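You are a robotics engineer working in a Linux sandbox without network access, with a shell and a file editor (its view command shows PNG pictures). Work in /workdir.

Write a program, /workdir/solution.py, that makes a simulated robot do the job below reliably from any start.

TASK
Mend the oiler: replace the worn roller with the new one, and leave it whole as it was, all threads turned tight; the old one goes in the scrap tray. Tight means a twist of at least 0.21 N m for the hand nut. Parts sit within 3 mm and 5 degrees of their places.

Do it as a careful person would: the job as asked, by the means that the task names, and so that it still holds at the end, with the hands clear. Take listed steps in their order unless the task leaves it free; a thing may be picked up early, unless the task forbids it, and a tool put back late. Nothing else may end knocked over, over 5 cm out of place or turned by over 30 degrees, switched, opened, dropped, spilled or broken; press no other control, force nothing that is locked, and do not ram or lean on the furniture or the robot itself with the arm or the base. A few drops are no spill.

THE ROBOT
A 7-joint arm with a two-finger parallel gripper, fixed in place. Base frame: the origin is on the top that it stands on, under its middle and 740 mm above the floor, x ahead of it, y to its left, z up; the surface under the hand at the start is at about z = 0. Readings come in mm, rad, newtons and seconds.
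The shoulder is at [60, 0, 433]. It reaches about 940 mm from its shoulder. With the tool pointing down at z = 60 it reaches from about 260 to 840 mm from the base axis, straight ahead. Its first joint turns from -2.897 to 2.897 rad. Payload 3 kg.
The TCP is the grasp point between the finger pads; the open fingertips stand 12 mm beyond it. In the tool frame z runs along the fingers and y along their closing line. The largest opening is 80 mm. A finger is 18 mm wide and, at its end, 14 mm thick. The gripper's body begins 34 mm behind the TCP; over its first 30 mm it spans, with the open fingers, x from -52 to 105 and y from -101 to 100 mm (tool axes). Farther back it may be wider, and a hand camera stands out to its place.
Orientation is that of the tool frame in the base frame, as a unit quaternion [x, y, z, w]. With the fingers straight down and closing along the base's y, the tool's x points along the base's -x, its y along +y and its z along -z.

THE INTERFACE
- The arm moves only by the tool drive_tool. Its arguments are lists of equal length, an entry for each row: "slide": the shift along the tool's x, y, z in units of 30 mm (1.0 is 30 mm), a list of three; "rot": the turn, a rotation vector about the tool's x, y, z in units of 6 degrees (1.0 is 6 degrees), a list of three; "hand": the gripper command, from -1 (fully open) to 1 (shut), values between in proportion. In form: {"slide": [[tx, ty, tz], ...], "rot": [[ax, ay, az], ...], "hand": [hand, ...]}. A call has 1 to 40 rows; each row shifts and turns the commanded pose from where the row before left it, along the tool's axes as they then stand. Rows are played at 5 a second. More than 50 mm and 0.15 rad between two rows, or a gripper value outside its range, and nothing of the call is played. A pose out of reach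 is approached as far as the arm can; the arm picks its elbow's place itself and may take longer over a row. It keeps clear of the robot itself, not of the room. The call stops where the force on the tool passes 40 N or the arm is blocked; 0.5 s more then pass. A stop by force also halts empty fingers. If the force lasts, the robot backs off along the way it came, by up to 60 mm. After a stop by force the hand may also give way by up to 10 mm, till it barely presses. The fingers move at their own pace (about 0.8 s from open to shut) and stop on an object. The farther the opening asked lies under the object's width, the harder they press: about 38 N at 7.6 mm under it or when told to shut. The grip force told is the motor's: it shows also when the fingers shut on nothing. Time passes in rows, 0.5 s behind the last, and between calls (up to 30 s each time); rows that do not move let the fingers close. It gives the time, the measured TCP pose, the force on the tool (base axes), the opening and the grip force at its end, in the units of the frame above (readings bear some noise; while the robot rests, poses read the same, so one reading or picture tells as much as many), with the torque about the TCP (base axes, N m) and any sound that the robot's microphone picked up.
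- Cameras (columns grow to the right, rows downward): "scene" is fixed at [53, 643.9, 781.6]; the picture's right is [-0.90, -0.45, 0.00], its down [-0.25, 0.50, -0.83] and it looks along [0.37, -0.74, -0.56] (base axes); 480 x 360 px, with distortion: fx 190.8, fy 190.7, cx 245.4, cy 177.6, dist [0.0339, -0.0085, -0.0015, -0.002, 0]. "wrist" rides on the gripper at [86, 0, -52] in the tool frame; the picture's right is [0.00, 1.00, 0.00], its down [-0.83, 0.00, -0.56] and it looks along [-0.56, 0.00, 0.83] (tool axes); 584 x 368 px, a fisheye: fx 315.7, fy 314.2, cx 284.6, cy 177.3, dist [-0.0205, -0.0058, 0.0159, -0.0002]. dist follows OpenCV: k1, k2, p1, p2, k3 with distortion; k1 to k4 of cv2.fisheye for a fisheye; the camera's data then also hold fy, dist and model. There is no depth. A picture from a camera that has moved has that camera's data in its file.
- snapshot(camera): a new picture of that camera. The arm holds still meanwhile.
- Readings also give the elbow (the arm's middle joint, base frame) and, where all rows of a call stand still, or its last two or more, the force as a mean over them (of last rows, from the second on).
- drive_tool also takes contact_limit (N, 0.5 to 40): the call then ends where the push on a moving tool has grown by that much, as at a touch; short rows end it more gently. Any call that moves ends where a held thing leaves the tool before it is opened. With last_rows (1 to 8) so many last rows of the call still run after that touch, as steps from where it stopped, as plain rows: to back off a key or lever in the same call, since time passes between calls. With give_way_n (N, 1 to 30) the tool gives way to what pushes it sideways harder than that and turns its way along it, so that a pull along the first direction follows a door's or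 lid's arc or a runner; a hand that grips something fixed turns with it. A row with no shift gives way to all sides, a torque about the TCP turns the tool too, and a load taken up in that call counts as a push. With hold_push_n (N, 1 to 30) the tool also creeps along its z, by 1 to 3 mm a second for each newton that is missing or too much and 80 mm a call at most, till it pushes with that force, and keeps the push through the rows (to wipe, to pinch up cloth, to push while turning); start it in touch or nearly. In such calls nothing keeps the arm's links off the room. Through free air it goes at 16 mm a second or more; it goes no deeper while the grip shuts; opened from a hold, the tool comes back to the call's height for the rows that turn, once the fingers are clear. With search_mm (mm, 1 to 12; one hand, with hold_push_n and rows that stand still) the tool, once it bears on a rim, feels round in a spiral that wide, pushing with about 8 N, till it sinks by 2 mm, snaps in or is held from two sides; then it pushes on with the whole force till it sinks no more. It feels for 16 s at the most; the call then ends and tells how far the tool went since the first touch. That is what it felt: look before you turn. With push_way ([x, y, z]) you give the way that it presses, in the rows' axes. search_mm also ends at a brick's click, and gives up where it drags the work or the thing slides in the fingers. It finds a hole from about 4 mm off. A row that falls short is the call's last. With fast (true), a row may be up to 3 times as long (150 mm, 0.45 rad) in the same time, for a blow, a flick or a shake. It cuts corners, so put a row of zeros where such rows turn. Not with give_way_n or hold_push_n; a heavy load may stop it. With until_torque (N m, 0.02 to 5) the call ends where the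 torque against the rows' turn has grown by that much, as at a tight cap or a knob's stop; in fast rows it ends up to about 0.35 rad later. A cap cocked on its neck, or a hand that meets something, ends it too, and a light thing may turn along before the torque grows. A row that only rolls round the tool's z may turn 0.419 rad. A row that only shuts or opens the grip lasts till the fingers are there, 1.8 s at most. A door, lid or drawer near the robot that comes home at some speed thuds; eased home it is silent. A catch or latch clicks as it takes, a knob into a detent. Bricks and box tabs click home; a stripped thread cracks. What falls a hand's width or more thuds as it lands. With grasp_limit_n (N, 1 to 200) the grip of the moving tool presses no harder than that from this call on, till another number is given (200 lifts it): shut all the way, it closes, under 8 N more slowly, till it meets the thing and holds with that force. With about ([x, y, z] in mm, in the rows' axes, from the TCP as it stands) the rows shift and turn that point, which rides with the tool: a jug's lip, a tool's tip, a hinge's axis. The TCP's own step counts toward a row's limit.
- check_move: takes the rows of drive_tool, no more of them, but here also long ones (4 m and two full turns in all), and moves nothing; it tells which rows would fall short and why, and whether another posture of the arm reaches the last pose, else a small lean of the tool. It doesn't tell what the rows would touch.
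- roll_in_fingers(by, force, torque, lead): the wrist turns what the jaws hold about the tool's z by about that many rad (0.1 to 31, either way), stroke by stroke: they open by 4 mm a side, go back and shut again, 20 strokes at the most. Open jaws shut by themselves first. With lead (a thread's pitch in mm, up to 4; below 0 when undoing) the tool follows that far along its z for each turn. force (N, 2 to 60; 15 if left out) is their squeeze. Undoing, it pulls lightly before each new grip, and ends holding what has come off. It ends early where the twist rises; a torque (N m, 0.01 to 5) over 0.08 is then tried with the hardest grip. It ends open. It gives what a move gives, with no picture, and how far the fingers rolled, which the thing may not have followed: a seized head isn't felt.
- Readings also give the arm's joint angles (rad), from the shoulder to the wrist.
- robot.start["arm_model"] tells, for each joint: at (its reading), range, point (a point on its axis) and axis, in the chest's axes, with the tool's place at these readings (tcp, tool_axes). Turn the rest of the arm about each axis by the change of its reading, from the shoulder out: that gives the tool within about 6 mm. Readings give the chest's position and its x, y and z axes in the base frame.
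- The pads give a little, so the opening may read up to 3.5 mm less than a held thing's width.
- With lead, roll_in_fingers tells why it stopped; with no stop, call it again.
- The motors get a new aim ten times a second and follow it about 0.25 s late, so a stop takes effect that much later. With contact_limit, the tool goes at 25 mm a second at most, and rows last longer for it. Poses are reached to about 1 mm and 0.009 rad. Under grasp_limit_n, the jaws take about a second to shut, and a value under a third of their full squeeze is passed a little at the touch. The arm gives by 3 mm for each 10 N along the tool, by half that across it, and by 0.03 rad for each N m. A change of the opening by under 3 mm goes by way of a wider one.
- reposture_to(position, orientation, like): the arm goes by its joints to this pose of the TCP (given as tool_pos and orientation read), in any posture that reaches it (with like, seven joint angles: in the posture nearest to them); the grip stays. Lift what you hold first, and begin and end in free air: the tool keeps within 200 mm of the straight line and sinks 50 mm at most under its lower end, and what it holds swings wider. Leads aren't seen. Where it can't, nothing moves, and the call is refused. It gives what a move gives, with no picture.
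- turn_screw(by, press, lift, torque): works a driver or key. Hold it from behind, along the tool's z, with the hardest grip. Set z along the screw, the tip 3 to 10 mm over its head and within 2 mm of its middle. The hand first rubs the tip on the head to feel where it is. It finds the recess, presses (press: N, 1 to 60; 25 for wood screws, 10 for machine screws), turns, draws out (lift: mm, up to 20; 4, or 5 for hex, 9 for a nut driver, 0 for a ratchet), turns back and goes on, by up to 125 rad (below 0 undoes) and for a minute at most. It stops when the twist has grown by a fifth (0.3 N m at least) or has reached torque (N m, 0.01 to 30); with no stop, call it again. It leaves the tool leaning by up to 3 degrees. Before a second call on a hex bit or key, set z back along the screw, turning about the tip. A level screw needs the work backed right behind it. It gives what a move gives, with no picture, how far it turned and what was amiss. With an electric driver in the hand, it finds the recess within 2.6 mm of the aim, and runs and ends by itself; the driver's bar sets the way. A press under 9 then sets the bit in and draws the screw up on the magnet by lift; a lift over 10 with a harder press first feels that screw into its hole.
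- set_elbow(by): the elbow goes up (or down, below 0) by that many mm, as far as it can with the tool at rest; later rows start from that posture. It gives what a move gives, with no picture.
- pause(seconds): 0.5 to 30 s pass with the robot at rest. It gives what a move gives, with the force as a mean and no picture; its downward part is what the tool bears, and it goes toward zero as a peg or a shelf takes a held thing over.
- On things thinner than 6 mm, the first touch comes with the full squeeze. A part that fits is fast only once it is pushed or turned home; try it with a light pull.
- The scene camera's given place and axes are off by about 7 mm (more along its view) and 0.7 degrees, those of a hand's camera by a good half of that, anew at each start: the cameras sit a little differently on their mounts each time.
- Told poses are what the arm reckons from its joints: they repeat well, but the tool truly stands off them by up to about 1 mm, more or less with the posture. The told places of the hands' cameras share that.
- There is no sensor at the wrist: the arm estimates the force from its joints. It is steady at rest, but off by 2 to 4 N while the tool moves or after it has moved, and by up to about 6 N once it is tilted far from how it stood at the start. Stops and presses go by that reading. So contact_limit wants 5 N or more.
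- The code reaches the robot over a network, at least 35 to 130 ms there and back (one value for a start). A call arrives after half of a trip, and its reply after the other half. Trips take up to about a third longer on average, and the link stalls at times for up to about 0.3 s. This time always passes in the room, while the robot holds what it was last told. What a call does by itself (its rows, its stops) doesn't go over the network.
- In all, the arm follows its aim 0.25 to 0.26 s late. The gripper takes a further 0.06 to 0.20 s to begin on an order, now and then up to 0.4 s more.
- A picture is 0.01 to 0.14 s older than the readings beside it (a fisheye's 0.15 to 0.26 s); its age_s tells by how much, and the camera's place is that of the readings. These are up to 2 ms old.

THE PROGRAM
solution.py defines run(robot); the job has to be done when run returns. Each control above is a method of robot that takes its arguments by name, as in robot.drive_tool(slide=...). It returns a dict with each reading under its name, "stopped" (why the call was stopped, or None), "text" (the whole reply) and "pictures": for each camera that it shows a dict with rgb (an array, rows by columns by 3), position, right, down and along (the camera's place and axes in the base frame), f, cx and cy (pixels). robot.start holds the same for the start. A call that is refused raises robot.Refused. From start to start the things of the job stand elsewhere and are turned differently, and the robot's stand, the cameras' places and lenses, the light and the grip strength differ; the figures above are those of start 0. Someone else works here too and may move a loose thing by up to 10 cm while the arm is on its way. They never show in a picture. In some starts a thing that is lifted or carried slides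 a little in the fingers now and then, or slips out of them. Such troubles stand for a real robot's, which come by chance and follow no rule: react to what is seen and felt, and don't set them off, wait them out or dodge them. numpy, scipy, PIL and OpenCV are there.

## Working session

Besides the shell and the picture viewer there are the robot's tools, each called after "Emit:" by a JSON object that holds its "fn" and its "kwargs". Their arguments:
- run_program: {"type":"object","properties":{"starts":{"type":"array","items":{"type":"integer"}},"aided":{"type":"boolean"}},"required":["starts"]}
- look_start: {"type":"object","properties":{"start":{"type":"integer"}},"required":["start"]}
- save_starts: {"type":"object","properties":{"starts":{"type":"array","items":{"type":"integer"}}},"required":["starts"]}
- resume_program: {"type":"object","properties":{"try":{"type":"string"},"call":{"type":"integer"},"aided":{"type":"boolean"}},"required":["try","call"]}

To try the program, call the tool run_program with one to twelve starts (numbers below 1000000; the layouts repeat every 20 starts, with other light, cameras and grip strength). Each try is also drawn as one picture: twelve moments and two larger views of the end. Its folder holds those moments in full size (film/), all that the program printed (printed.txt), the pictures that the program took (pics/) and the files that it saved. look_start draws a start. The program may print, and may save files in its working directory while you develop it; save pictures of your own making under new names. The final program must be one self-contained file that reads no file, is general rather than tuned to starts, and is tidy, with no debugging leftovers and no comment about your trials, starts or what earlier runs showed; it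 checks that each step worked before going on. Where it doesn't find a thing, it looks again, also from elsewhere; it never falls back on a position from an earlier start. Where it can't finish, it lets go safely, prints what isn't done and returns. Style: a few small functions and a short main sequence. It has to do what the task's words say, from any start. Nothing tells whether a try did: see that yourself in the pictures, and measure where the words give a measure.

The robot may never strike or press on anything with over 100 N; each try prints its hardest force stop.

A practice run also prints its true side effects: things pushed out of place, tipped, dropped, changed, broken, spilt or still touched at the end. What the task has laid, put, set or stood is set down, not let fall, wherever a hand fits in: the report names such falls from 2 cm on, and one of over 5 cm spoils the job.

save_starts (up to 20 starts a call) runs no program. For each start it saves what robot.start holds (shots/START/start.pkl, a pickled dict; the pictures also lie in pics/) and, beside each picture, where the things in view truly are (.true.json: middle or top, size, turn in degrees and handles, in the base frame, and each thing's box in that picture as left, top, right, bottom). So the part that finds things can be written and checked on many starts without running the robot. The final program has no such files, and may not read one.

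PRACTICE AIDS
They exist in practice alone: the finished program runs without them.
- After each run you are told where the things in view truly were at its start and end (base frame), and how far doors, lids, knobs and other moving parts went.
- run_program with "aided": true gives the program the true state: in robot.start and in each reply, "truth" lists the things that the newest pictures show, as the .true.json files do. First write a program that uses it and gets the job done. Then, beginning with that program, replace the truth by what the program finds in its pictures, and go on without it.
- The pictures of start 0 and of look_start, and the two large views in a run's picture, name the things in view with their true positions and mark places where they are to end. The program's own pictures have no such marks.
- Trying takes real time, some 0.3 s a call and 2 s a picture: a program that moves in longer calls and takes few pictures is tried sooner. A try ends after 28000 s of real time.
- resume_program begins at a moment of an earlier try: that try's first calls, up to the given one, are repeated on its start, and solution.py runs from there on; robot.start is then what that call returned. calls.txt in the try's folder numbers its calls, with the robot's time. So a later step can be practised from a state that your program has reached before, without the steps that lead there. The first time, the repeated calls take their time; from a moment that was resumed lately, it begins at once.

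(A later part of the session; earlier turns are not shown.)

```bash
cd /workdir && cat dev/e9.py dev/debug.py dev/v.py dev/show.py; cat tab.py; python3 tab.py
```

```text
def run(robot):
    site=Site(robot)
    try:
        survey(site)
        for n in site.loose: site.search(n)
    except Mishap as e: print('FAIL',e)


# ======== practice wrapper
import pickle as _pk, time as _tm
np.set_printoptions(suppress=True,precision=2,linewidth=250)
_S={'n':0,'t0':_tm.time(),'truth':None}
class _Spy:
    def __init__(s,r): s._r=r; s.start=r.start; s.Refused=r.Refused; s.last=r.start
    def __getattr__(s,k):
        f=getattr(s._r,k)
        def g(**kw):
            r=f(**kw)
            if k=='snapshot':
                _S['truth']=r.get('truth'); p=dict(r['pictures'][kw['camera']]); p['truth']=r.get('truth'); p['gap']=s.last['finger_gap']
                p['T']=pose(*s.last['tool_pos']); p['T'][:3,:3]=Rotation.from_quat(s.last['orientation']).as_matrix()
                st=_S.get('site')
                if st: p['state']={a:getattr(st,a,None) for a in('correction','oiler','seated','loose','held','in_hand')}
                _pk.dump(p,open(f"v{_S['n']:03d}.pkl",'wb')); print(f"       PIC {_S['n']}"); _S['n']+=1
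            elif k=='check_move':
                if 'would fall short' in r: print('       check:',r['text'][:150])
            else:
                s.last=r; o={a:b for a,b in kw.items() if a not in('slide','rot','hand')}
                print(f"{r['clock']:6.1f} {k[:5]} n{len(kw.get('hand',[]))}",o or '',r['tool_pos'],'F',r['wrist_force'],'gap',r['finger_gap'],r['finger_force'],'q',np.round(r['joint angles'],2),(r['stopped'] or '')[:90],'OUT' if 'out of reach' in r['text'] else '',[l for l in r['text'].split('\n') if 'sound' in l or 'heard' in l or 'rolled' in l] or '')
            return r
        return g
def _p(T): return None if T is None else np.r_[T[:3,3],Rotation.from_matrix(T[:3,:3]).as_euler('ZYX',degrees=True)]
def _truth(name):
    name={'first nut':'hand nut','second nut':'hand nut'}.get(name,name)
    return [(t.get('centre'),t.get('yaw'),t.get('tilt')) for t in _S['truth'] or [] if t['name']==name]
_locate=locate
def locate(view,shape,guess,spread):
    T,q=_locate(view,shape,guess,spread); nm={id(ROLLER):'ROLLER',id(BAR):'BAR',id(NUT):'NUT',id(TRAY):'TRAY'}.get(id(shape),'oiler')
    print('       locate',nm,_p(T),'moved',step_between(guess,T),'q',round(q,2)); return T,q
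_init=Site.__init__
def _i(s,r): _init(s,r); _S['site']=s
Site.__init__=_i
def _wrap(fn):
    f=globals().get(fn)
    if f is None: return
    def g(site,*a,**k):
        print('==',fn,[x for x in a if isinstance(x,str)],f"real {_tm.time()-_S['t0']:.0f}")
        try: r=f(site,*a,**k)
        except Mishap as e: print('!! MISHAP in',fn,':',e); raise
        if fn=='calibrate': print('   FIX',step_between(np.eye(4),site.correction),'OILER',_p(site.oiler))
        if fn=='survey': print('   LOOSE',{n:_p(T) for n,T in site.loose.items()}); _pk.dump((site.relief,site.corner,site.heights(5)),open('relief.pkl','wb'))
        if fn=='gauge': print('   INHAND',site.held,step_between(inv(KINDS[site.held].grips[0]),site.in_hand),'at',_p(site.arm.tool@site.in_hand),'truth',_truth(site.held))
        return r
    globals()[fn]=g
for _f in 'find_oiler calibrate survey take gauge park insert scrap unscrew screw_on check_seated set_down choose_grip regrip recover'.split(): _wrap(_f)
_run=run
def run(robot):
    _run(_Spy(robot)); print('END real',round(_tm.time()-_S['t0']),'cpu',round(_tm.process_time()))
import sys,pickle,glob,time
for f in('a_base','b_view','c_arm','d_site'): exec(open(f'/workdir/src/{f}.py').read())
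np.set_printoptions(suppress=True,precision=2,linewidth=200)
def L(f): return pickle.load(open(f,'rb'))
def stack(ims,cols):
    H=max(i.shape[0] for i in ims);W=max(i.shape[1] for i in ims)
    ims=[np.pad(i,((0,H-i.shape[0]),(0,W-i.shape[1]),(0,0))) for i in ims]
    while len(ims)%cols: ims.append(np.zeros_like(ims[0]))
    return np.vstack([np.hstack(ims[i:i+cols]) for i in range(0,len(ims),cols)])
def draw(v,items,sc=2,text='',edges=False):
    im=(255*(v.lens['rgb'][...,::-1]/255.)**.75).astype(np.uint8)
    if edges: im[v.edge_distance.min(2)==0]=(0,255,0)
    im[v.blind&(np.indices(v.blind.shape).sum(0)%6==0)]=(255,255,0)
    im=cv2.resize(im,None,fx=sc,fy=sc,interpolation=cv2.INTER_CUBIC)
    for shape,T in items:
        C=inv(v.camera)@T; P,_=outline(shape,C)
        for x,y in (v.pixels(apply(C,P))+.5)*sc-.5:
            if abs(x)+abs(y)<1e4: cv2.circle(im,(int(round(x)),int(round(y))),1,(255,0,255),-1)
    cv2.putText(im,text,(5,20),0,.6,(0,255,255),2)
    return im
import sys,pickle,cv2,numpy as np
# show.py out scale cols files...
out,sc,cols=sys.argv[1],float(sys.argv[2]),int(sys.argv[3])
ims=[]
for f in sys.argv[4:]:
    im=pickle.load(open(f,'rb'))['rgb'][...,::-1].copy() if f.endswith('pkl') else cv2.imread(f)
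    im=cv2.resize(im,None,fx=sc,fy=sc,interpolation=cv2.INTER_CUBIC); cv2.putText(im,f.split('/')[-1][:-4],(5,20),0,.6,(0,255,255),2); ims.append(im)
H=max(i.shape[0] for i in ims);W=max(i.shape[1] for i in ims)
ims=[np.pad(i,((0,H-i.shape[0]),(0,W-i.shape[1]),(0,0))) for i in ims]
while len(ims)%cols: ims.append(np.zeros_like(ims[0]))
cv2.imwrite(out,np.vstack([np.hstack(ims[i:i+cols]) for i in range(0,len(ims),cols)]))
import json,pickle,numpy as np,cv2
ims=[]
for s in range(20):
    d=pickle.load(open(f'shots/{s}/start.pkl','rb'))
    th={}
    for c in('scene','wrist'):
        for t in json.load(open(f'shots/{s}/pics/000_{c}.true.json'))['things']:
            th[(t['name'],tuple(t.get('centre',t.get('top'))))]=t
    print(s,d['tool_pos'],d['orientation'],d['pictures']['scene']['position'],d['pictures']['scene']['rgb'].shape, d['pictures']['wrist']['rgb'].shape, d['pictures']['wrist']['f'],d['pictures']['wrist']['model'])
    for k,t in sorted(th.items()): print('    ',k,t['size'],t['yaw'])
    im=d['pictures']['wrist']['rgb'][...,::-1].copy(); cv2.putText(im,str(s),(5,25),0,1,(0,255,255),2); ims.append(cv2.resize(im,(584,368)))
for j in range(0,20,9):
    sub=ims[j:j+9]; sub+= [np.zeros_like(ims[0])]*(9-len(sub))
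    cv2.imwrite(f'pics/m{j}.png',np.vstack([np.hstack(sub[i:i+3]) for i in (0,3,6)]))
0 [289.4, -338.2, 411.8] [0.001, 1.0, 0.0, 0.0] [ 53.  643.9 781.6] (360, 480, 3) (368, 584, 3) 315.7 fisheye
     ('hand nut', (400.0, -124.0, 122.0)) [28.0, 28.0, 15.0] -45.0
     ('hand nut', (513.0, -237.0, 122.0)) [28.0, 28.0, 15.0] -45.0
     ('new roller', (508.0, -51.0, 21.0)) [140.0, 40.0, 42.0] 158.0
     ('oil bar', (456.0, -180.0, 126.0)) [184.0, 44.0, 48.0] -45.0
     ('pawl', (275.0, -389.0, 14.0)) [45.0, 34.0, 27.0] -44.0
     ('pressure roller', (456.0, -180.0, 79.0)) [140.0, 40.0, 42.0] -45.0
     ('scrap tray', (714.0, -311.0, 4.0)) [184.0, 114.0] -48.0
     ('worn roller', (456.0, -180.0, 37.0)) [140.0, 40.0, 42.0] -45.0
1 [450.6, 269.3, 353.5] [0.001, 1.0, 0.0, 0.0] [  56.3 -496.8  622. ] (360, 480, 3) (368, 584, 3) 315.7 fisheye
     ('hand nut', (470.0, 145.0, 122.0)) [28.0, 28.0, 15.0] 0.0
     ('hand nut', (630.0, 145.0, 122.0)) [28.0, 28.0, 15.0] 0.0
     ('leaflet', (650.0, 510.0, 133.0)) [420.0, 193.0, 265.0] 13.0
     ('new roller', (327.0, 144.0, 21.0)) [140.0, 40.0, 42.0] -44.0
     ('oil bar', (550.0, 145.0, 126.0)) [184.0, 44.0, 48.0] 0.0
     ('pressure roller', (550.0, 145.0, 79.0)) [140.0, 40.0, 42.0] 0.0
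     ('scrap tray', (825.0, 235.0, 4.0)) [184.0, 114.0] -3.0
     ('worn roller', (550.0, 145.0, 37.0)) [140.0, 40.0, 42.0] 0.0
2 [478.0, 82.9, 326.2] [0.001, 1.0, 0.0, 0.0] [  54.4 -643.6  623.8] (360, 480, 3) (368, 584, 3) 315.7 fisheye
     ('hand nut', (470.0, 194.0, 122.0)) [28.0, 28.0, 15.0] -135.0
     ('hand nut', (583.0, 307.0, 122.0)) [28.0, 28.0, 15.0] -135.0
     ('leaflet', (813.0, 46.0, 133.0)) [420.0, 193.0, 265.0] -146.0
     ('new roller', (649.0, 154.0, 21.0)) [140.0, 40.0, 42.0] 57.0
     ('oil bar', (527.0, 251.0, 126.0)) [184.0, 44.0, 48.0] -135.0
     ('scrap tray', (396.0, -7.0, 4.0)) [184.0, 114.0] -138.0
     ('scrap tray', (396.0, -7.0, 18.0)) [190.0, 120.0, 35.0] -138.0
     ('worn roller', (527.0, 251.0, 37.0)) [140.0, 40.0, 42.0] -135.0
3 [104.1, -434.7, 397.5] [-0.001, 1.0, 0.0, 0.0] [  53.4 -647.5  619.1] (360, 480, 3) (368, 584, 3) 315.7 fisheye
     ('hand nut', (95.0, -630.0, 122.0)) [28.0, 28.0, 15.0] -90.0
     ('hand nut', (95.0, -470.0, 122.0)) [28.0, 28.0, 15.0] -90.0
     ('new roller', (77.0, -232.0, 21.0)) [140.0, 40.0, 42.0] -56.0
     ('oil bar', (95.0, -550.0, 126.0)) [184.0, 44.0, 48.0] -90.0
     ('pressure roller', (95.0, -550.0, 79.0)) [140.0, 40.0, 42.0] -90.0
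     ('scrap tray', (185.0, -825.0, 4.0)) [184.0, 114.0] -93.0
     ('worn roller', (95.0, -550.0, 37.0)) [140.0, 40.0, 42.0] -90.0
4 [484.0, 225.7, 308.1] [0.002, 1.0, 0.0, 0.0] [ 400.6 -493.6  621. ] (360, 480, 3) (368, 584, 3) 315.7 fisheye
     ('hand nut', (420.0, 245.0, 122.0)) [28.0, 28.0, 15.0] 0.0
     ('hand nut', (580.0, 245.0, 122.0)) [28.0, 28.0, 15.0] 0.0
     ('new roller', (432.0, 82.0, 21.0)) [140.0, 40.0, 42.0] -116.0
     ('oil bar', (500.0, 245.0, 126.0)) [184.0, 44.0, 48.0] 0.0
     ('pawl', (519.0, -30.0, 14.0)) [45.0, 34.0, 27.0] 1.0
     ('pressure roller', (500.0, 245.0, 79.0)) [140.0, 40.0, 42.0] 0.0
     ('scrap tray', (775.0, 335.0, 4.0)) [184.0, 114.0] -3.0
     ('scrap tray', (775.0, 335.0, 18.0)) [190.0, 120.0, 35.0] -3.0
     ('worn roller', (500.0, 245.0, 37.0)) [140.0, 40.0, 42.0] 0.0
5 [440.9, -202.4, 329.5] [0.0, 1.0, 0.0, 0.0] [225.  496.2 620.9] (360, 480, 3) (368, 584, 3) 315.7 fisheye
     ('hand nut', (435.0, -159.0, 122.0)) [28.0, 28.0, 15.0] -45.0
     ('hand nut', (548.0, -272.0, 122.0)) [28.0, 28.0, 15.0] -45.0
     ('new roller', (383.0, 73.0, 21.0)) [140.0, 40.0, 42.0] -90.0
     ('oil bar', (491.0, -216.0, 126.0)) [184.0, 44.0, 48.0] -45.0
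     ('pawl', (311.0, -424.0, 14.0)) [45.0, 34.0, 27.0] -44.0
     ('pressure roller', (491.0, -216.0, 79.0)) [140.0, 40.0, 42.0] -45.0
     ('scrap tray', (750.0, -346.0, 4.0)) [184.0, 114.0] -48.0
     ('worn roller', (491.0, -216.0, 37.0)) [140.0, 40.0, 42.0] -45.0
6 [352.6, 348.6, 318.3] [0.001, 1.0, 0.0, 0.0] [ 398.1 -492.2  624.9] (360, 480, 3) (368, 584, 3) 315.7 fisheye
     ('hand nut', (420.0, 245.0, 122.0)) [28.0, 28.0, 15.0] 0.0
     ('hand nut', (580.0, 245.0, 122.0)) [28.0, 28.0, 15.0] 0.0
     ('leaflet', (526.0, 571.0, 133.0)) [420.0, 193.0, 265.0] 6.0
     ('new roller', (284.0, 287.0, 21.0)) [140.0, 40.0, 42.0] 50.0
     ('oil bar', (500.0, 245.0, 126.0)) [184.0, 44.0, 48.0] 0.0
     ('pressure roller', (500.0, 245.0, 79.0)) [140.0, 40.0, 42.0] 0.0
     ('scrap tray', (775.0, 335.0, 4.0)) [184.0, 114.0] -3.0
     ('worn roller', (500.0, 245.0, 37.0)) [140.0, 40.0, 42.0] 0.0
7 [490.7, 170.5, 336.4] [0.0, 1.0, 0.0, 0.0] [ 401.2 -642.   624.9] (360, 480, 3) (368, 584, 3) 315.7 fisheye
     ('hand nut', (470.0, 145.0, 122.0)) [28.0, 28.0, 15.0] 0.0
     ('hand nut', (630.0, 145.0, 122.0)) [28.0, 28.0, 15.0] 0.0
     ('leaflet', (489.0, 454.0, 133.0)) [420.0, 193.0, 265.0] 0.0
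     ('new roller', (378.0, 247.0, 21.0)) [140.0, 40.0, 42.0] 102.0
     ('oil bar', (550.0, 145.0, 126.0)) [184.0, 44.0, 48.0] 0.0
     ('pressure roller', (550.0, 145.0, 79.0)) [140.0, 40.0, 42.0] 0.0
     ('scrap tray', (825.0, 235.0, 4.0)) [184.0, 114.0] -3.0
     ('worn roller', (550.0, 145.0, 37.0)) [140.0, 40.0, 42.0] 0.0
8 [142.4, 363.4, 351.8] [0.0, 1.0, 0.0, 0.0] [ 398.6 -492.6  623. ] (360, 480, 3) (368, 584, 3) 315.7 fisheye
     ('hand nut', (470.0, 245.0, 122.0)) [28.0, 28.0, 15.0] 0.0
     ('hand nut', (630.0, 245.0, 122.0)) [28.0, 28.0, 15.0] 0.0
     ('new roller', (345.0, 361.0, 21.0)) [140.0, 40.0, 42.0] -24.0
     ('oil bar', (550.0, 245.0, 126.0)) [184.0, 44.0, 48.0] 0.0
     ('pressure roller', (550.0, 245.0, 79.0)) [140.0, 40.0, 42.0] 0.0
     ('scrap tray', (825.0, 335.0, 4.0)) [184.0, 114.0] -3.0
     ('steel strip coil', (70.0, 650.0, 20.0)) [146.0, 146.0, 40.0] 0.0
     ('worn roller', (550.0, 245.0, 37.0)) [140.0, 40.0, 42.0] 0.0
9 [438.4, 323.4, 354.9] [0.001, 1.0, 0.0, -0.001] [222.2 497.7 618.6] (360, 480, 3) (368, 584, 3) 315.7 fisheye
     ('hand nut', (245.0, 320.0, 122.0)) [28.0, 28.0, 15.0] -90.0
     ('hand nut', (245.0, 480.0, 122.0)) [28.0, 28.0, 15.0] -90.0
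     ('leaflet', (520.0, 377.0, 133.0)) [420.0, 193.0, 265.0] -88.0
     ('new roller', (228.0, 683.0, 21.0)) [140.0, 40.0, 42.0] -17.0
     ('oil bar', (245.0, 400.0, 126.0)) [184.0, 44.0, 48.0] -90.0
     ('pressure roller', (245.0, 400.0, 79.0)) [140.0, 40.0, 42.0] -90.0
     ('scrap tray', (335.0, 125.0, 4.0)) [184.0, 114.0] -93.0
     ('scrap tray', (335.0, 125.0, 18.0)) [190.0, 120.0, 35.0] -93.0
     ('worn roller', (245.0, 400.0, 37.0)) [140.0, 40.0, 42.0] -90.0
10 [-21.3, 400.4, 413.8] [0.0, 1.0, 0.0, -0.001] [217.8 499.1 778.3] (360, 480, 3) (368, 584, 3) 315.7 fisheye
     ('hand nut', (245.0, 320.0, 122.0)) [28.0, 28.0, 15.0] -90.0
     ('hand nut', (245.0, 480.0, 122.0)) [28.0, 28.0, 15.0] -90.0
     ('new roller', (341.0, 709.0, 21.0)) [140.0, 40.0, 42.0] 120.0
     ('oil bar', (245.0, 400.0, 126.0)) [184.0, 44.0, 48.0] -90.0
     ('pawl', (-30.0, 380.0, 14.0)) [45.0, 34.0, 27.0] -89.0
     ('pressure roller', (245.0, 400.0, 79.0)) [140.0, 40.0, 42.0] -90.0
     ('scrap tray', (335.0, 125.0, 4.0)) [184.0, 114.0] -93.0
     ('worn roller', (245.0, 400.0, 37.0)) [140.0, 40.0, 42.0] -90.0
11 [484.0, 33.4, 375.8] [0.0, 1.0, 0.0, 0.0] [ 223.6 -495.3  620.5] (360, 480, 3) (368, 584, 3) 315.7 fisheye
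     ('hand nut', (329.0, -18.0, 122.0)) [28.0, 28.0, 15.0] -135.0
     ('hand nut', (442.0, 95.0, 122.0)) [28.0, 28.0, 15.0] -135.0
     ('leaflet', (582.0, -249.0, 133.0)) [420.0, 193.0, 265.0] -127.0
     ('new roller', (695.0, 139.0, 21.0)) [140.0, 40.0, 42.0] 64.0
     ('oil bar', (385.0, 39.0, 126.0)) [184.0, 44.0, 48.0] -135.0
     ('pressure roller', (385.0, 39.0, 79.0)) [140.0, 40.0, 42.0] -135.0
     ('scrap tray', (255.0, -219.0, 4.0)) [184.0, 114.0] -138.0
     ('worn roller', (385.0, 39.0, 37.0)) [140.0, 40.0, 42.0] -135.0
12 [273.7, 284.7, 376.1] [-0.001, 1.0, 0.0, 0.0] [ 224.1 -644.6  781.4] (360, 480, 3) (368, 584, 3) 315.7 fisheye
     ('hand nut', (477.0, 187.0, 122.0)) [28.0, 28.0, 15.0] 45.0
     ('hand nut', (590.0, 301.0, 122.0)) [28.0, 28.0, 15.0] 45.0
     ('leaflet', (331.0, 525.0, 133.0)) [420.0, 193.0, 265.0] 37.0
     ('new roller', (400.0, 272.0, 21.0)) [140.0, 40.0, 42.0] -147.0
     ('oil bar', (534.0, 244.0, 126.0)) [184.0, 44.0, 48.0] 45.0
     ('pressure roller', (534.0, 244.0, 79.0)) [140.0, 40.0, 42.0] 45.0
     ('scrap tray', (665.0, 502.0, 4.0)) [184.0, 114.0] 42.0
     ('worn roller', (534.0, 244.0, 37.0)) [140.0, 40.0, 42.0] 45.0
13 [524.6, -44.2, 373.0] [0.0, 1.0, 0.0, -0.001] [  52.9 -644.1  621.2] (360, 480, 3) (368, 584, 3) 315.7 fisheye
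     ('hand nut', (506.0, -159.0, 122.0)) [28.0, 28.0, 15.0] -45.0
     ('hand nut', (619.0, -272.0, 122.0)) [28.0, 28.0, 15.0] -45.0
     ('leaflet', (842.0, -65.0, 133.0)) [420.0, 193.0, 265.0] -39.0
     ('new roller', (454.0, -270.0, 21.0)) [140.0, 40.0, 42.0] 132.0
     ('oil bar', (562.0, -216.0, 126.0)) [184.0, 44.0, 48.0] -45.0
     ('pressure roller', (562.0, -216.0, 79.0)) [140.0, 40.0, 42.0] -45.0
     ('scrap tray', (820.0, -346.0, 4.0)) [184.0, 114.0] -48.0
     ('worn roller', (562.0, -216.0, 37.0)) [140.0, 40.0, 42.0] -45.0
14 [241.1, 365.1, 413.3] [-0.001, 1.0, -0.001, 0.0] [ 399.7 -492.2  623.8] (360, 480, 3) (368, 584, 3) 315.7 fisheye
     ('hand nut', (370.0, 195.0, 122.0)) [28.0, 28.0, 15.0] 0.0
     ('hand nut', (530.0, 195.0, 122.0)) [28.0, 28.0, 15.0] 0.0
     ('new roller', (326.0, 320.0, 21.0)) [140.0, 40.0, 42.0] -145.0
     ('oil bar', (450.0, 195.0, 126.0)) [184.0, 44.0, 48.0] 0.0
     ('pressure roller', (450.0, 195.0, 79.0)) [140.0, 40.0, 42.0] 0.0
     ('scrap tray', (725.0, 285.0, 4.0)) [184.0, 114.0] -3.0
     ('worn roller', (450.0, 195.0, 37.0)) [140.0, 40.0, 42.0] 0.0
15 [189.8, 382.4, 348.2] [0.002, 1.0, 0.0, 0.0] [ 225.  -643.6  625.6] (360, 480, 3) (368, 584, 3) 315.7 fisheye
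     ('hand nut', (470.0, 195.0, 122.0)) [28.0, 28.0, 15.0] 0.0
     ('hand nut', (630.0, 195.0, 122.0)) [28.0, 28.0, 15.0] 0.0
     ('new roller', (527.0, 341.0, 21.0)) [140.0, 40.0, 42.0] -39.0
     ('oil bar', (550.0, 195.0, 126.0)) [184.0, 44.0, 48.0] 0.0
     ('pressure roller', (550.0, 195.0, 79.0)) [140.0, 40.0, 42.0] 0.0
     ('scrap tray', (825.0, 285.0, 4.0)) [184.0, 114.0] -3.0
     ('steel strip coil', (70.0, 600.0, 20.0)) [146.0, 146.0, 40.0] 0.0
     ('worn roller', (550.0, 195.0, 37.0)) [140.0, 40.0, 42.0] 0.0
16 [466.1, 134.7, 330.5] [0.0, 1.0, 0.0, 0.0] [ 403.4 -493.8  622.1] (360, 480, 3) (368, 584, 3) 315.7 fisheye
     ('hand nut', (265.0, 400.0, 122.0)) [28.0, 28.0, 15.0] 45.0
     ('hand nut', (378.0, 513.0, 122.0)) [28.0, 28.0, 15.0] 45.0
     ('new roller', (347.0, 272.0, 21.0)) [140.0, 40.0, 42.0] -171.0
     ('oil bar', (322.0, 456.0, 126.0)) [184.0, 44.0, 48.0] 45.0
     ('pawl', (530.0, 276.0, 14.0)) [45.0, 34.0, 27.0] 46.0
     ('pressure roller', (322.0, 456.0, 79.0)) [140.0, 40.0, 42.0] 45.0
     ('scrap tray', (452.0, 714.0, 4.0)) [184.0, 114.0] 42.0
     ('worn roller', (322.0, 456.0, 37.0)) [140.0, 40.0, 42.0] 45.0
17 [427.3, 267.5, 337.3] [0.0, 1.0, 0.0, 0.0] [ 399.2 -642.6  622.7] (360, 480, 3) (368, 584, 3) 315.7 fisheye
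     ('hand nut', (370.0, 145.0, 122.0)) [28.0, 28.0, 15.0] 0.0
     ('hand nut', (530.0, 145.0, 122.0)) [28.0, 28.0, 15.0] 0.0
     ('leaflet', (354.0, 454.0, 133.0)) [420.0, 193.0, 265.0] 7.0
     ('new roller', (368.0, 273.0, 21.0)) [140.0, 40.0, 42.0] 179.0
     ('oil bar', (450.0, 145.0, 126.0)) [184.0, 44.0, 48.0] 0.0
     ('pressure roller', (450.0, 145.0, 79.0)) [140.0, 40.0, 42.0] 0.0
     ('scrap tray', (725.0, 235.0, 4.0)) [184.0, 114.0] -3.0
     ('scrap tray', (725.0, 235.0, 18.0)) [190.0, 120.0, 35.0] -3.0
     ('worn roller', (450.0, 145.0, 37.0)) [140.0, 40.0, 42.0] 0.0
18 [228.2, -308.0, 371.3] [0.001, 1.0, 0.0, 0.0] [221.9 494.  780.9] (360, 480, 3) (368, 584, 3) 315.7 fisheye
     ('hand nut', (435.0, -159.0, 122.0)) [28.0, 28.0, 15.0] -45.0
     ('hand nut', (548.0, -272.0, 122.0)) [28.0, 28.0, 15.0] -45.0
     ('new roller', (284.0, -135.0, 21.0)) [140.0, 40.0, 42.0] -111.0
     ('oil bar', (491.0, -216.0, 126.0)) [184.0, 44.0, 48.0] -45.0
     ('pawl', (311.0, -424.0, 14.0)) [45.0, 34.0, 27.0] -44.0
     ('pressure roller', (491.0, -216.0, 79.0)) [140.0, 40.0, 42.0] -45.0
     ('scrap tray', (750.0, -346.0, 4.0)) [184.0, 114.0] -48.0
     ('worn roller', (491.0, -216.0, 37.0)) [140.0, 40.0, 42.0] -45.0
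19 [465.1, 254.6, 334.1] [0.001, 1.0, 0.0, 0.0] [ 219.6 -642.4  623.3] (360, 480, 3) (368, 584, 3) 315.7 fisheye
     ('hand nut', (470.0, 245.0, 122.0)) [28.0, 28.0, 15.0] 0.0
     ('hand nut', (630.0, 245.0, 122.0)) [28.0, 28.0, 15.0] 0.0
     ('leaflet', (585.0, 566.0, 133.0)) [420.0, 193.0, 265.0] 5.0
     ('new roller', (251.0, 456.0, 21.0)) [140.0, 40.0, 42.0] 70.0
     ('oil bar', (550.0, 245.0, 126.0)) [184.0, 44.0, 48.0] 0.0
     ('pawl', (569.0, -30.0, 14.0)) [45.0, 34.0, 27.0] 1.0
     ('pressure roller', (550.0, 245.0, 79.0)) [140.0, 40.0, 42.0] 0.0
     ('scrap tray', (825.0, 335.0, 4.0)) [184.0, 114.0] -3.0
     ('worn roller', (550.0, 245.0, 37.0)) [140.0, 40.0, 42.0] 0.0
```

Emit:
{"fn": "run_program", "kwargs": {"starts": [0,2,3,8,9,10,11,12,13,16,17,19], "aided": true}}

```text
start 0: the program ran to its end; ended at 40 s after 35 calls; force stops 0; side effects: none; picture: runs/011_start0/film.png
truly, at the start (base frame, mm): new roller middle [508.0, -51.0, 21.0], turned 158.0 degrees; pressure roller middle [456.0, -180.0, 79.0], turned -45.0 degrees; oil bar middle [456.0, -180.0, 126.0], turned -45.0 degrees; hand nut middle [400.0, -124.0, 122.0], turned -45.0 degrees; hand nut middle [513.0, -237.0, 122.0], turned -45.0 degrees; worn roller middle [456.0, -180.0, 37.0], turned -45.0 degrees; scrap tray top [714.0, -311.0, 4.0], turned -48.0 degrees; pawl middle [275.0, -389.0, 14.0], turned -44.0 degrees
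truly, at the end (base frame, mm): new roller middle [508.0, -51.0, 21.0], turned 158.0 degrees; oil bar middle [456.0, -180.0, 126.0], turned -45.0 degrees; hand nut middle [513.0, -237.0, 122.0], turned -45.0 degrees; worn roller middle [456.0, -180.0, 37.0], turned -45.0 degrees; scrap tray top [714.0, -311.0, 4.0], turned -48.0 degrees; scrap tray middle [714.0, -311.0, 18.0], turned -48.0 degrees; leaflet middle [758.0, -30.0, 133.0], turned -40.0 degrees
01]   
       PIC 1
   8.4 drive n11  [459.4, -182.7, 381.8] F [3.0, 0.5, 0.7] gap 79.9 0.0 q [-0.82 -0.    0.39  2.16 -0.    1.42 -0.  ]   
       PIC 2
  11.4 drive n11  [460.2, -183.7, 382.0] F [3.3, 1.8, 0.5] gap 79.9 0.2 q [-0.74 -0.22  0.45  2.44 -0.39  1.03 -1.14]   
       PIC 3
  14.3 drive n11  [461.4, -182.9, 380.9] F [0.4, 2.5, 0.4] gap 79.9 0.0 q [-0.35 -0.4  -0.09  2.78 -0.32  0.34 -2.72]   
       PIC 4
  15.8 drive n4  [482.1, -204.8, 250.7] F [0.6, 1.3, 2.4] gap 79.9 0.3 q [-0.29  0.07 -0.16  2.56 -0.04  0.43 -2.78]   
       PIC 5
  19.5 drive n15  [488.9, -151.7, 208.6] F [-0.5, -0.9, -1.9] gap 79.9 0.0 q [ 0.06  0.31 -0.25  2.3  -0.51  0.95 -0.6 ]   
       PIC 6
  23.2 drive n15  [429.0, -160.8, 239.3] F [1.1, -1.4, -0.2] gap 79.9 0.1 q [-0.09 -0.05 -0.32  2.72 -0.02  0.46  0.21]   
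       PIC 7
  26.0 drive n11  [462.0, -172.3, 235.6] F [-1.5, 0.3, 2.3] gap 79.9 0.0 q [-0.11  0.07 -0.32  2.57  0.38  0.56  1.08]   
       PIC 8
== calibrate [] real 42
   FIX [ 0.63 -1.5  -1.75 -0.1   0.29 -0.23] OILER [ 455.5  -180.49   -2.41  -44.93    0.01    0.03]
       locate ROLLER [507.24 -51.26  21.12 157.82   0.08   0.08] moved [ 0.11 -0.26  0.12  0.08  0.08 -0.57] q 0.77
       locate TRAY [ 714.38 -312.25   -0.35  131.96   -0.16    0.1 ] moved [-4.98  1.27 -0.35  0.1  -0.16 -0.15] q 0.75
   LOOSE {'new roller': array([507.24, -51.26,  21.12, 157.82,   0.08,   0.08]), 'scrap tray': array([ 714.38, -312.25,   -0.35,  131.96,   -0.16,    0.1 ])}
  35.9 drive n19  [510.7, -51.5, 272.3] F [2.1, 1.2, -1.5] gap 79.9 0.0 q [ 0.03  0.21 -0.14  2.2   0.03  1.19 -0.02]   
       PIC 9
       locate ROLLER [507.46 -50.53  21.   157.7    0.06  -0.  ] moved [ 2.57 -0.63  0.    0.    0.06 -0.5 ] q 0.88
       check: would fall short: row 2, 3 (row 2: the arm is stretched; short by 43.0 mm and 0.035 rad; no clear posture reaches the last pose from here; it does wit
       check: would fall short: row 2, 3 (row 2: the arm is stretched; short by 29.0 mm and 0.035 rad; no clear posture reaches the last pose from here; it does wit
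       check: would fall short: row 2, 3 (row 2: the arm is stretched; short by 29.0 mm and 0.035 rad; no clear posture reaches the last pose from here; it does wit
  40.0 drive n14  [687.1, -303.1, 171.4] F [1.1, 0.5, 0.7] gap 79.9 0.1 q [-0.29  0.9  -0.22  1.37  0.2   1.07 -0.11]   
       PIC 10
       locate TRAY [ 716.29 -314.15    0.32  132.3     0.43    0.01] moved [ 1.49  1.41  0.32  0.01  0.43 -0.  ] q 0.75
END real 66 cpu 8

start 2: the program ran to its end; ended at 39 s after 32 calls; force stops 0; side effects: none; picture: runs/011_start2/film.png
truly, at the start (base frame, mm): new roller middle [649.0, 154.0, 21.0], turned 57.0 degrees; oil bar middle [527.0, 251.0, 126.0], turned -135.0 degrees; hand nut middle [583.0, 307.0, 122.0], turned -135.0 degrees; hand nut middle [470.0, 194.0, 122.0], turned -135.0 degrees; worn roller middle [527.0, 251.0, 37.0], turned -135.0 degrees; scrap tray top [396.0, -7.0, 4.0], turned -138.0 degrees; scrap tray middle [396.0, -7.0, 18.0], turned -138.0 degrees; leaflet middle [813.0, 46.0, 133.0], turned -146.0 degrees
truly, at the end (base frame, mm): new roller middle [649.0, 154.0, 21.0], turned 57.0 degrees; pressure roller middle [527.0, 251.0, 79.0], turned -135.0 degrees; oil bar middle [527.0, 251.0, 126.0], turned -135.0 degrees; hand nut middle [470.0, 194.0, 122.0], turned -135.0 degrees; worn roller middle [527.0, 251.0, 37.0], turned -135.0 degrees; scrap tray top [396.0, -7.0, 4.0], turned -138.0 degrees; scrap tray middle [396.0, -7.0, 18.0], turned -138.0 degrees; leaflet middle [813.0, 46.0, 133.0], turned -146.0 degrees
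== survey [] real 0
== find_oiler [] real 0
       PIC 0
       locate oiler [526.65 249.23   0.86  44.75   0.23  -0.21] moved [-0.64 -0.21  0.86 -0.21  0.23  0.19] q 0.85
   1.5 drive n1  [477.7, 82.9, 346.1] F [-0.7, 0.1, 2.3] gap 80.1 0.1 q [ 0.16 -0.24  0.04  2.58  0.01  0.8   0.19]   
   4.3 drive n11  [525.7, 250.6, 381.8] F [0.1, 1.0, 1.8] gap 80.1 0.0 q [0.22 0.06 0.15 2.14 0.48 1.09 1.11]   
       PIC 1
   7.2 drive n11  [524.4, 248.6, 381.8] F [-0.9, -0.5, 1.4] gap 80.1 0.1 q [ 0.26  0.26  0.25  1.82 -0.05  1.51  0.04]   
       PIC 2
  10.2 drive n11  [526.2, 248.3, 382.4] F [-2.0, 0.1, 3.0] gap 80.1 0.1 q [ 0.27  0.05  0.35  2.14 -0.5   1.1  -1.09]   
       PIC 3
  13.1 drive n11  [525.8, 250.9, 381.0] F [-0.9, -0.8, 3.9] gap 80.1 0.0 q [ 0.37 -0.13  0.12  2.52 -0.19  0.33 -2.8 ]   
       PIC 4
  14.6 drive n4  [557.0, 255.0, 251.0] F [-1.5, -1.4, 1.6] gap 80.1 0.0 q [ 0.34  0.27  0.13  2.25 -0.12  0.54 -2.72]   
       PIC 5
  18.3 drive n15  [521.3, 291.4, 208.2] F [-2.5, -0.3, 5.1] gap 80.1 0.0 q [ 0.96  0.52 -0.27  1.99 -0.43  1.03 -0.72]   
       PIC 6
  22.2 drive n15  [491.9, 238.7, 241.3] F [-0.9, 0.5, 2.4] gap 80.1 0.0 q [ 0.84  0.17 -0.33  2.43  0.1   0.55  0.11]   
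       PIC 7
  25.1 drive n11  [521.8, 257.0, 234.9] F [0.4, 0.6, 2.8] gap 80.1 0.1 q [ 0.9   0.3  -0.42  2.26  0.48  0.69  1.02]   
       PIC 8
== calibrate [] real 41
   FIX [-0.83 -1.9   3.84 -0.22  0.34 -0.13] OILER [527.08 250.24  -0.93  45.16  -0.    -0.07]
       locate ROLLER [650.51 153.71  21.04  57.48  -0.03  -0.07] moved [ 1.37  0.66  0.04 -0.07 -0.03  0.77] q 0.86
       locate TRAY [397.96 -10.57  -0.35  42.54  -0.21  -0.15] moved [-4.93 -3.8  -0.35 -0.15 -0.21  0.44] q 0.59
   LOOSE {'new roller': array([650.51, 153.71,  21.04,  57.48,  -0.03,  -0.07]), 'scrap tray': array([397.96, -10.57,  -0.35,  42.54,  -0.21,  -0.15])}
  34.6 drive n18  [638.8, 150.3, 370.5] F [-2.2, 0.3, 3.0] gap 80.1 0.0 q [ 0.61  0.54 -0.46  1.47  0.19  1.63 -0.14]   
       PIC 9
       locate ROLLER [649.51 152.95  21.    56.81   0.24   0.06] moved [-2.2  -0.23 -0.    0.06  0.24  0.45] q 0.81
  38.6 drive n15  [415.5, -11.5, 175.2] F [-0.5, -0.1, 1.3] gap 80.1 0.1 q [ 0.58  0.26 -0.58  2.54  0.2   0.86 -0.15]   
       PIC 10
       locate TRAY [397.5   -7.29  -0.98  42.07  -0.07   0.14] moved [-0.57  0.53 -0.98  0.14 -0.07 -0.1 ] q 0.68
END real 65 cpu 8

start 3: the program ran to its end; ended at 46 s after 38 calls; force stops 0; side effects: none; picture: runs/011_start3/film.png
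truly, at the start (base frame, mm): new roller middle [77.0, -232.0, 21.0], turned -56.0 degrees; pressure roller middle [95.0, -550.0, 79.0], turned -90.0 degrees; oil bar middle [95.0, -550.0, 126.0], turned -90.0 degrees; hand nut middle [95.0, -470.0, 122.0], turned -90.0 degrees; hand nut middle [95.0, -630.0, 122.0], turned -90.0 degrees; worn roller middle [95.0, -550.0, 37.0], turned -90.0 degrees; scrap tray top [185.0, -825.0, 4.0], turned -93.0 degrees
truly, at the end (base frame, mm): new roller middle [77.0, -232.0, 21.0], turned -56.0 degrees; pressure roller middle [95.0, -550.0, 79.0], turned -90.0 degrees; oil bar middle [95.0, -550.0, 126.0], turned -90.0 degrees; hand nut middle [95.0, -470.0, 122.0], turned -90.0 degrees; hand nut middle [95.0, -630.0, 122.0], turned -90.0 degrees; worn roller middle [95.0, -550.0, 37.0], turned -90.0 degrees; scrap tray top [185.0, -825.0, 4.0], turned -93.0 degrees; scrap tray middle [185.0, -825.0, 18.0], turned -93.0 degrees; leaflet middle [429.0, -574.0, 133.0], turned -95.0 degrees
ve n11  [89.5, -555.9, 382.7] F [-0.1, -1.3, -0.5] gap 80.1 0.1 q [-1.65  0.13  0.27  2.04 -0.52  1.13 -1.09]   
       PIC 4
  17.5 drive n11  [90.6, -557.9, 382.5] F [-0.1, -1.3, -0.3] gap 80.1 0.0 q [-1.63 -0.05  0.11  2.42 -0.2   0.34 -2.8 ]   
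       PIC 5
  19.2 drive n4  [81.8, -585.6, 251.5] F [0.4, -0.7, -0.1] gap 80.1 0.1 q [-1.62  0.34  0.09  2.15 -0.11  0.58 -2.73]   
       PIC 6
  23.1 drive n15  [130.0, -567.8, 209.5] F [-1.1, -1.2, 0.7] gap 80.1 0.1 q [-1.    0.59 -0.35  1.88 -0.36  1.05 -0.79]   
       PIC 7
  27.1 drive n15  [95.2, -517.3, 240.5] F [-1.2, 0.8, -0.7] gap 80.1 0.0 q [-1.03  0.25 -0.46  2.33  0.2   0.59  0.05]   
       PIC 8
  30.0 drive n10  [100.4, -553.2, 235.6] F [-0.5, -1.5, 0.2] gap 80.1 0.0 q [-1.02  0.38 -0.52  2.15  0.54  0.76  0.99]   
       PIC 9
== calibrate [] real 46
   FIX [  5.44  -2.03 -10.29  -0.19   0.04   0.16] OILER [  95.76 -549.5    -0.39  -89.78    0.01   -0.01]
       locate ROLLER [  75.61 -232.49   20.58  124.65   -0.1     0.03] moved [-8.81  0.14 -0.42  0.03 -0.1  -0.01] q 0.83
       locate TRAY [ 187.57 -826.13   -0.44   87.27   -0.04    0.08] moved [-4.33  1.23 -0.44  0.08 -0.04 -0.13] q 0.74
   LOOSE {'new roller': array([  75.61, -232.49,   20.58,  124.65,   -0.1 ,    0.03]), 'scrap tray': array([ 187.57, -826.13,   -0.44,   87.27,   -0.04,    0.08])}
  39.9 drive n18  [76.3, -251.3, 172.6] F [-1.2, 0.8, -0.8] gap 80.1 0.1 q [-0.97  0.02 -0.53  2.87  0.02  0.71 -0.01]   
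       PIC 10
       locate ROLLER [  77.66 -232.6    21.13  124.32   -0.09   -0.03] moved [ 2.99 -0.99  0.13 -0.03 -0.09 -0.37] q 0.85
       check: would fall short: row 4, 5 (row 4: the arm is stretched; short by 150.0 mm and 0.017 rad; no clear posture reaches the last pose from here)
       check: would fall short: row 4, 5 (row 4: the arm is stretched; short by 137.0 mm and 0.017 rad; no clear posture reaches the last pose from here)
       check: would fall short: row 4, 5 (row 4: the arm is stretched; short by 136.0 mm and 0.017 rad; no clear posture reaches the last pose from here)
       check: would fall short: row 3, 4 (row 3: the arm is stretched; short by 46.0 mm and 0.017 rad; no clear posture reaches the last pose from here; it does wit
  45.9 drive n17  [171.1, -761.1, 253.7] F [-0.9, 1.9, -0.5] gap 80.1 0.0 q [-1.34  1.26 -0.3   0.49  0.28  1.59 -0.06]   
       PIC 11
       locate TRAY [ 186.37 -826.08   -1.21   87.08   -0.21    0.18] moved [-1.89  0.71 -1.21  0.18 -0.21  0.  ] q 0.68
END real 70 cpu 8

start 8: the program ran to its end; ended at 40 s after 36 calls; force stops 0; side effects: none; picture: runs/011_start8/film.png
truly, at the start (base frame, mm): new roller middle [345.0, 361.0, 21.0], turned -24.0 degrees; pressure roller middle [550.0, 245.0, 79.0], turned 0.0 degrees; oil bar middle [550.0, 245.0, 126.0], turned 0.0 degrees; hand nut middle [470.0, 245.0, 122.0], turned 0.0 degrees; hand nut middle [630.0, 245.0, 122.0], turned 0.0 degrees; worn roller middle [550.0, 245.0, 37.0], turned 0.0 degrees; scrap tray top [825.0, 335.0, 4.0], turned -3.0 degrees; steel strip coil middle [70.0, 650.0, 20.0], turned 0.0 degrees
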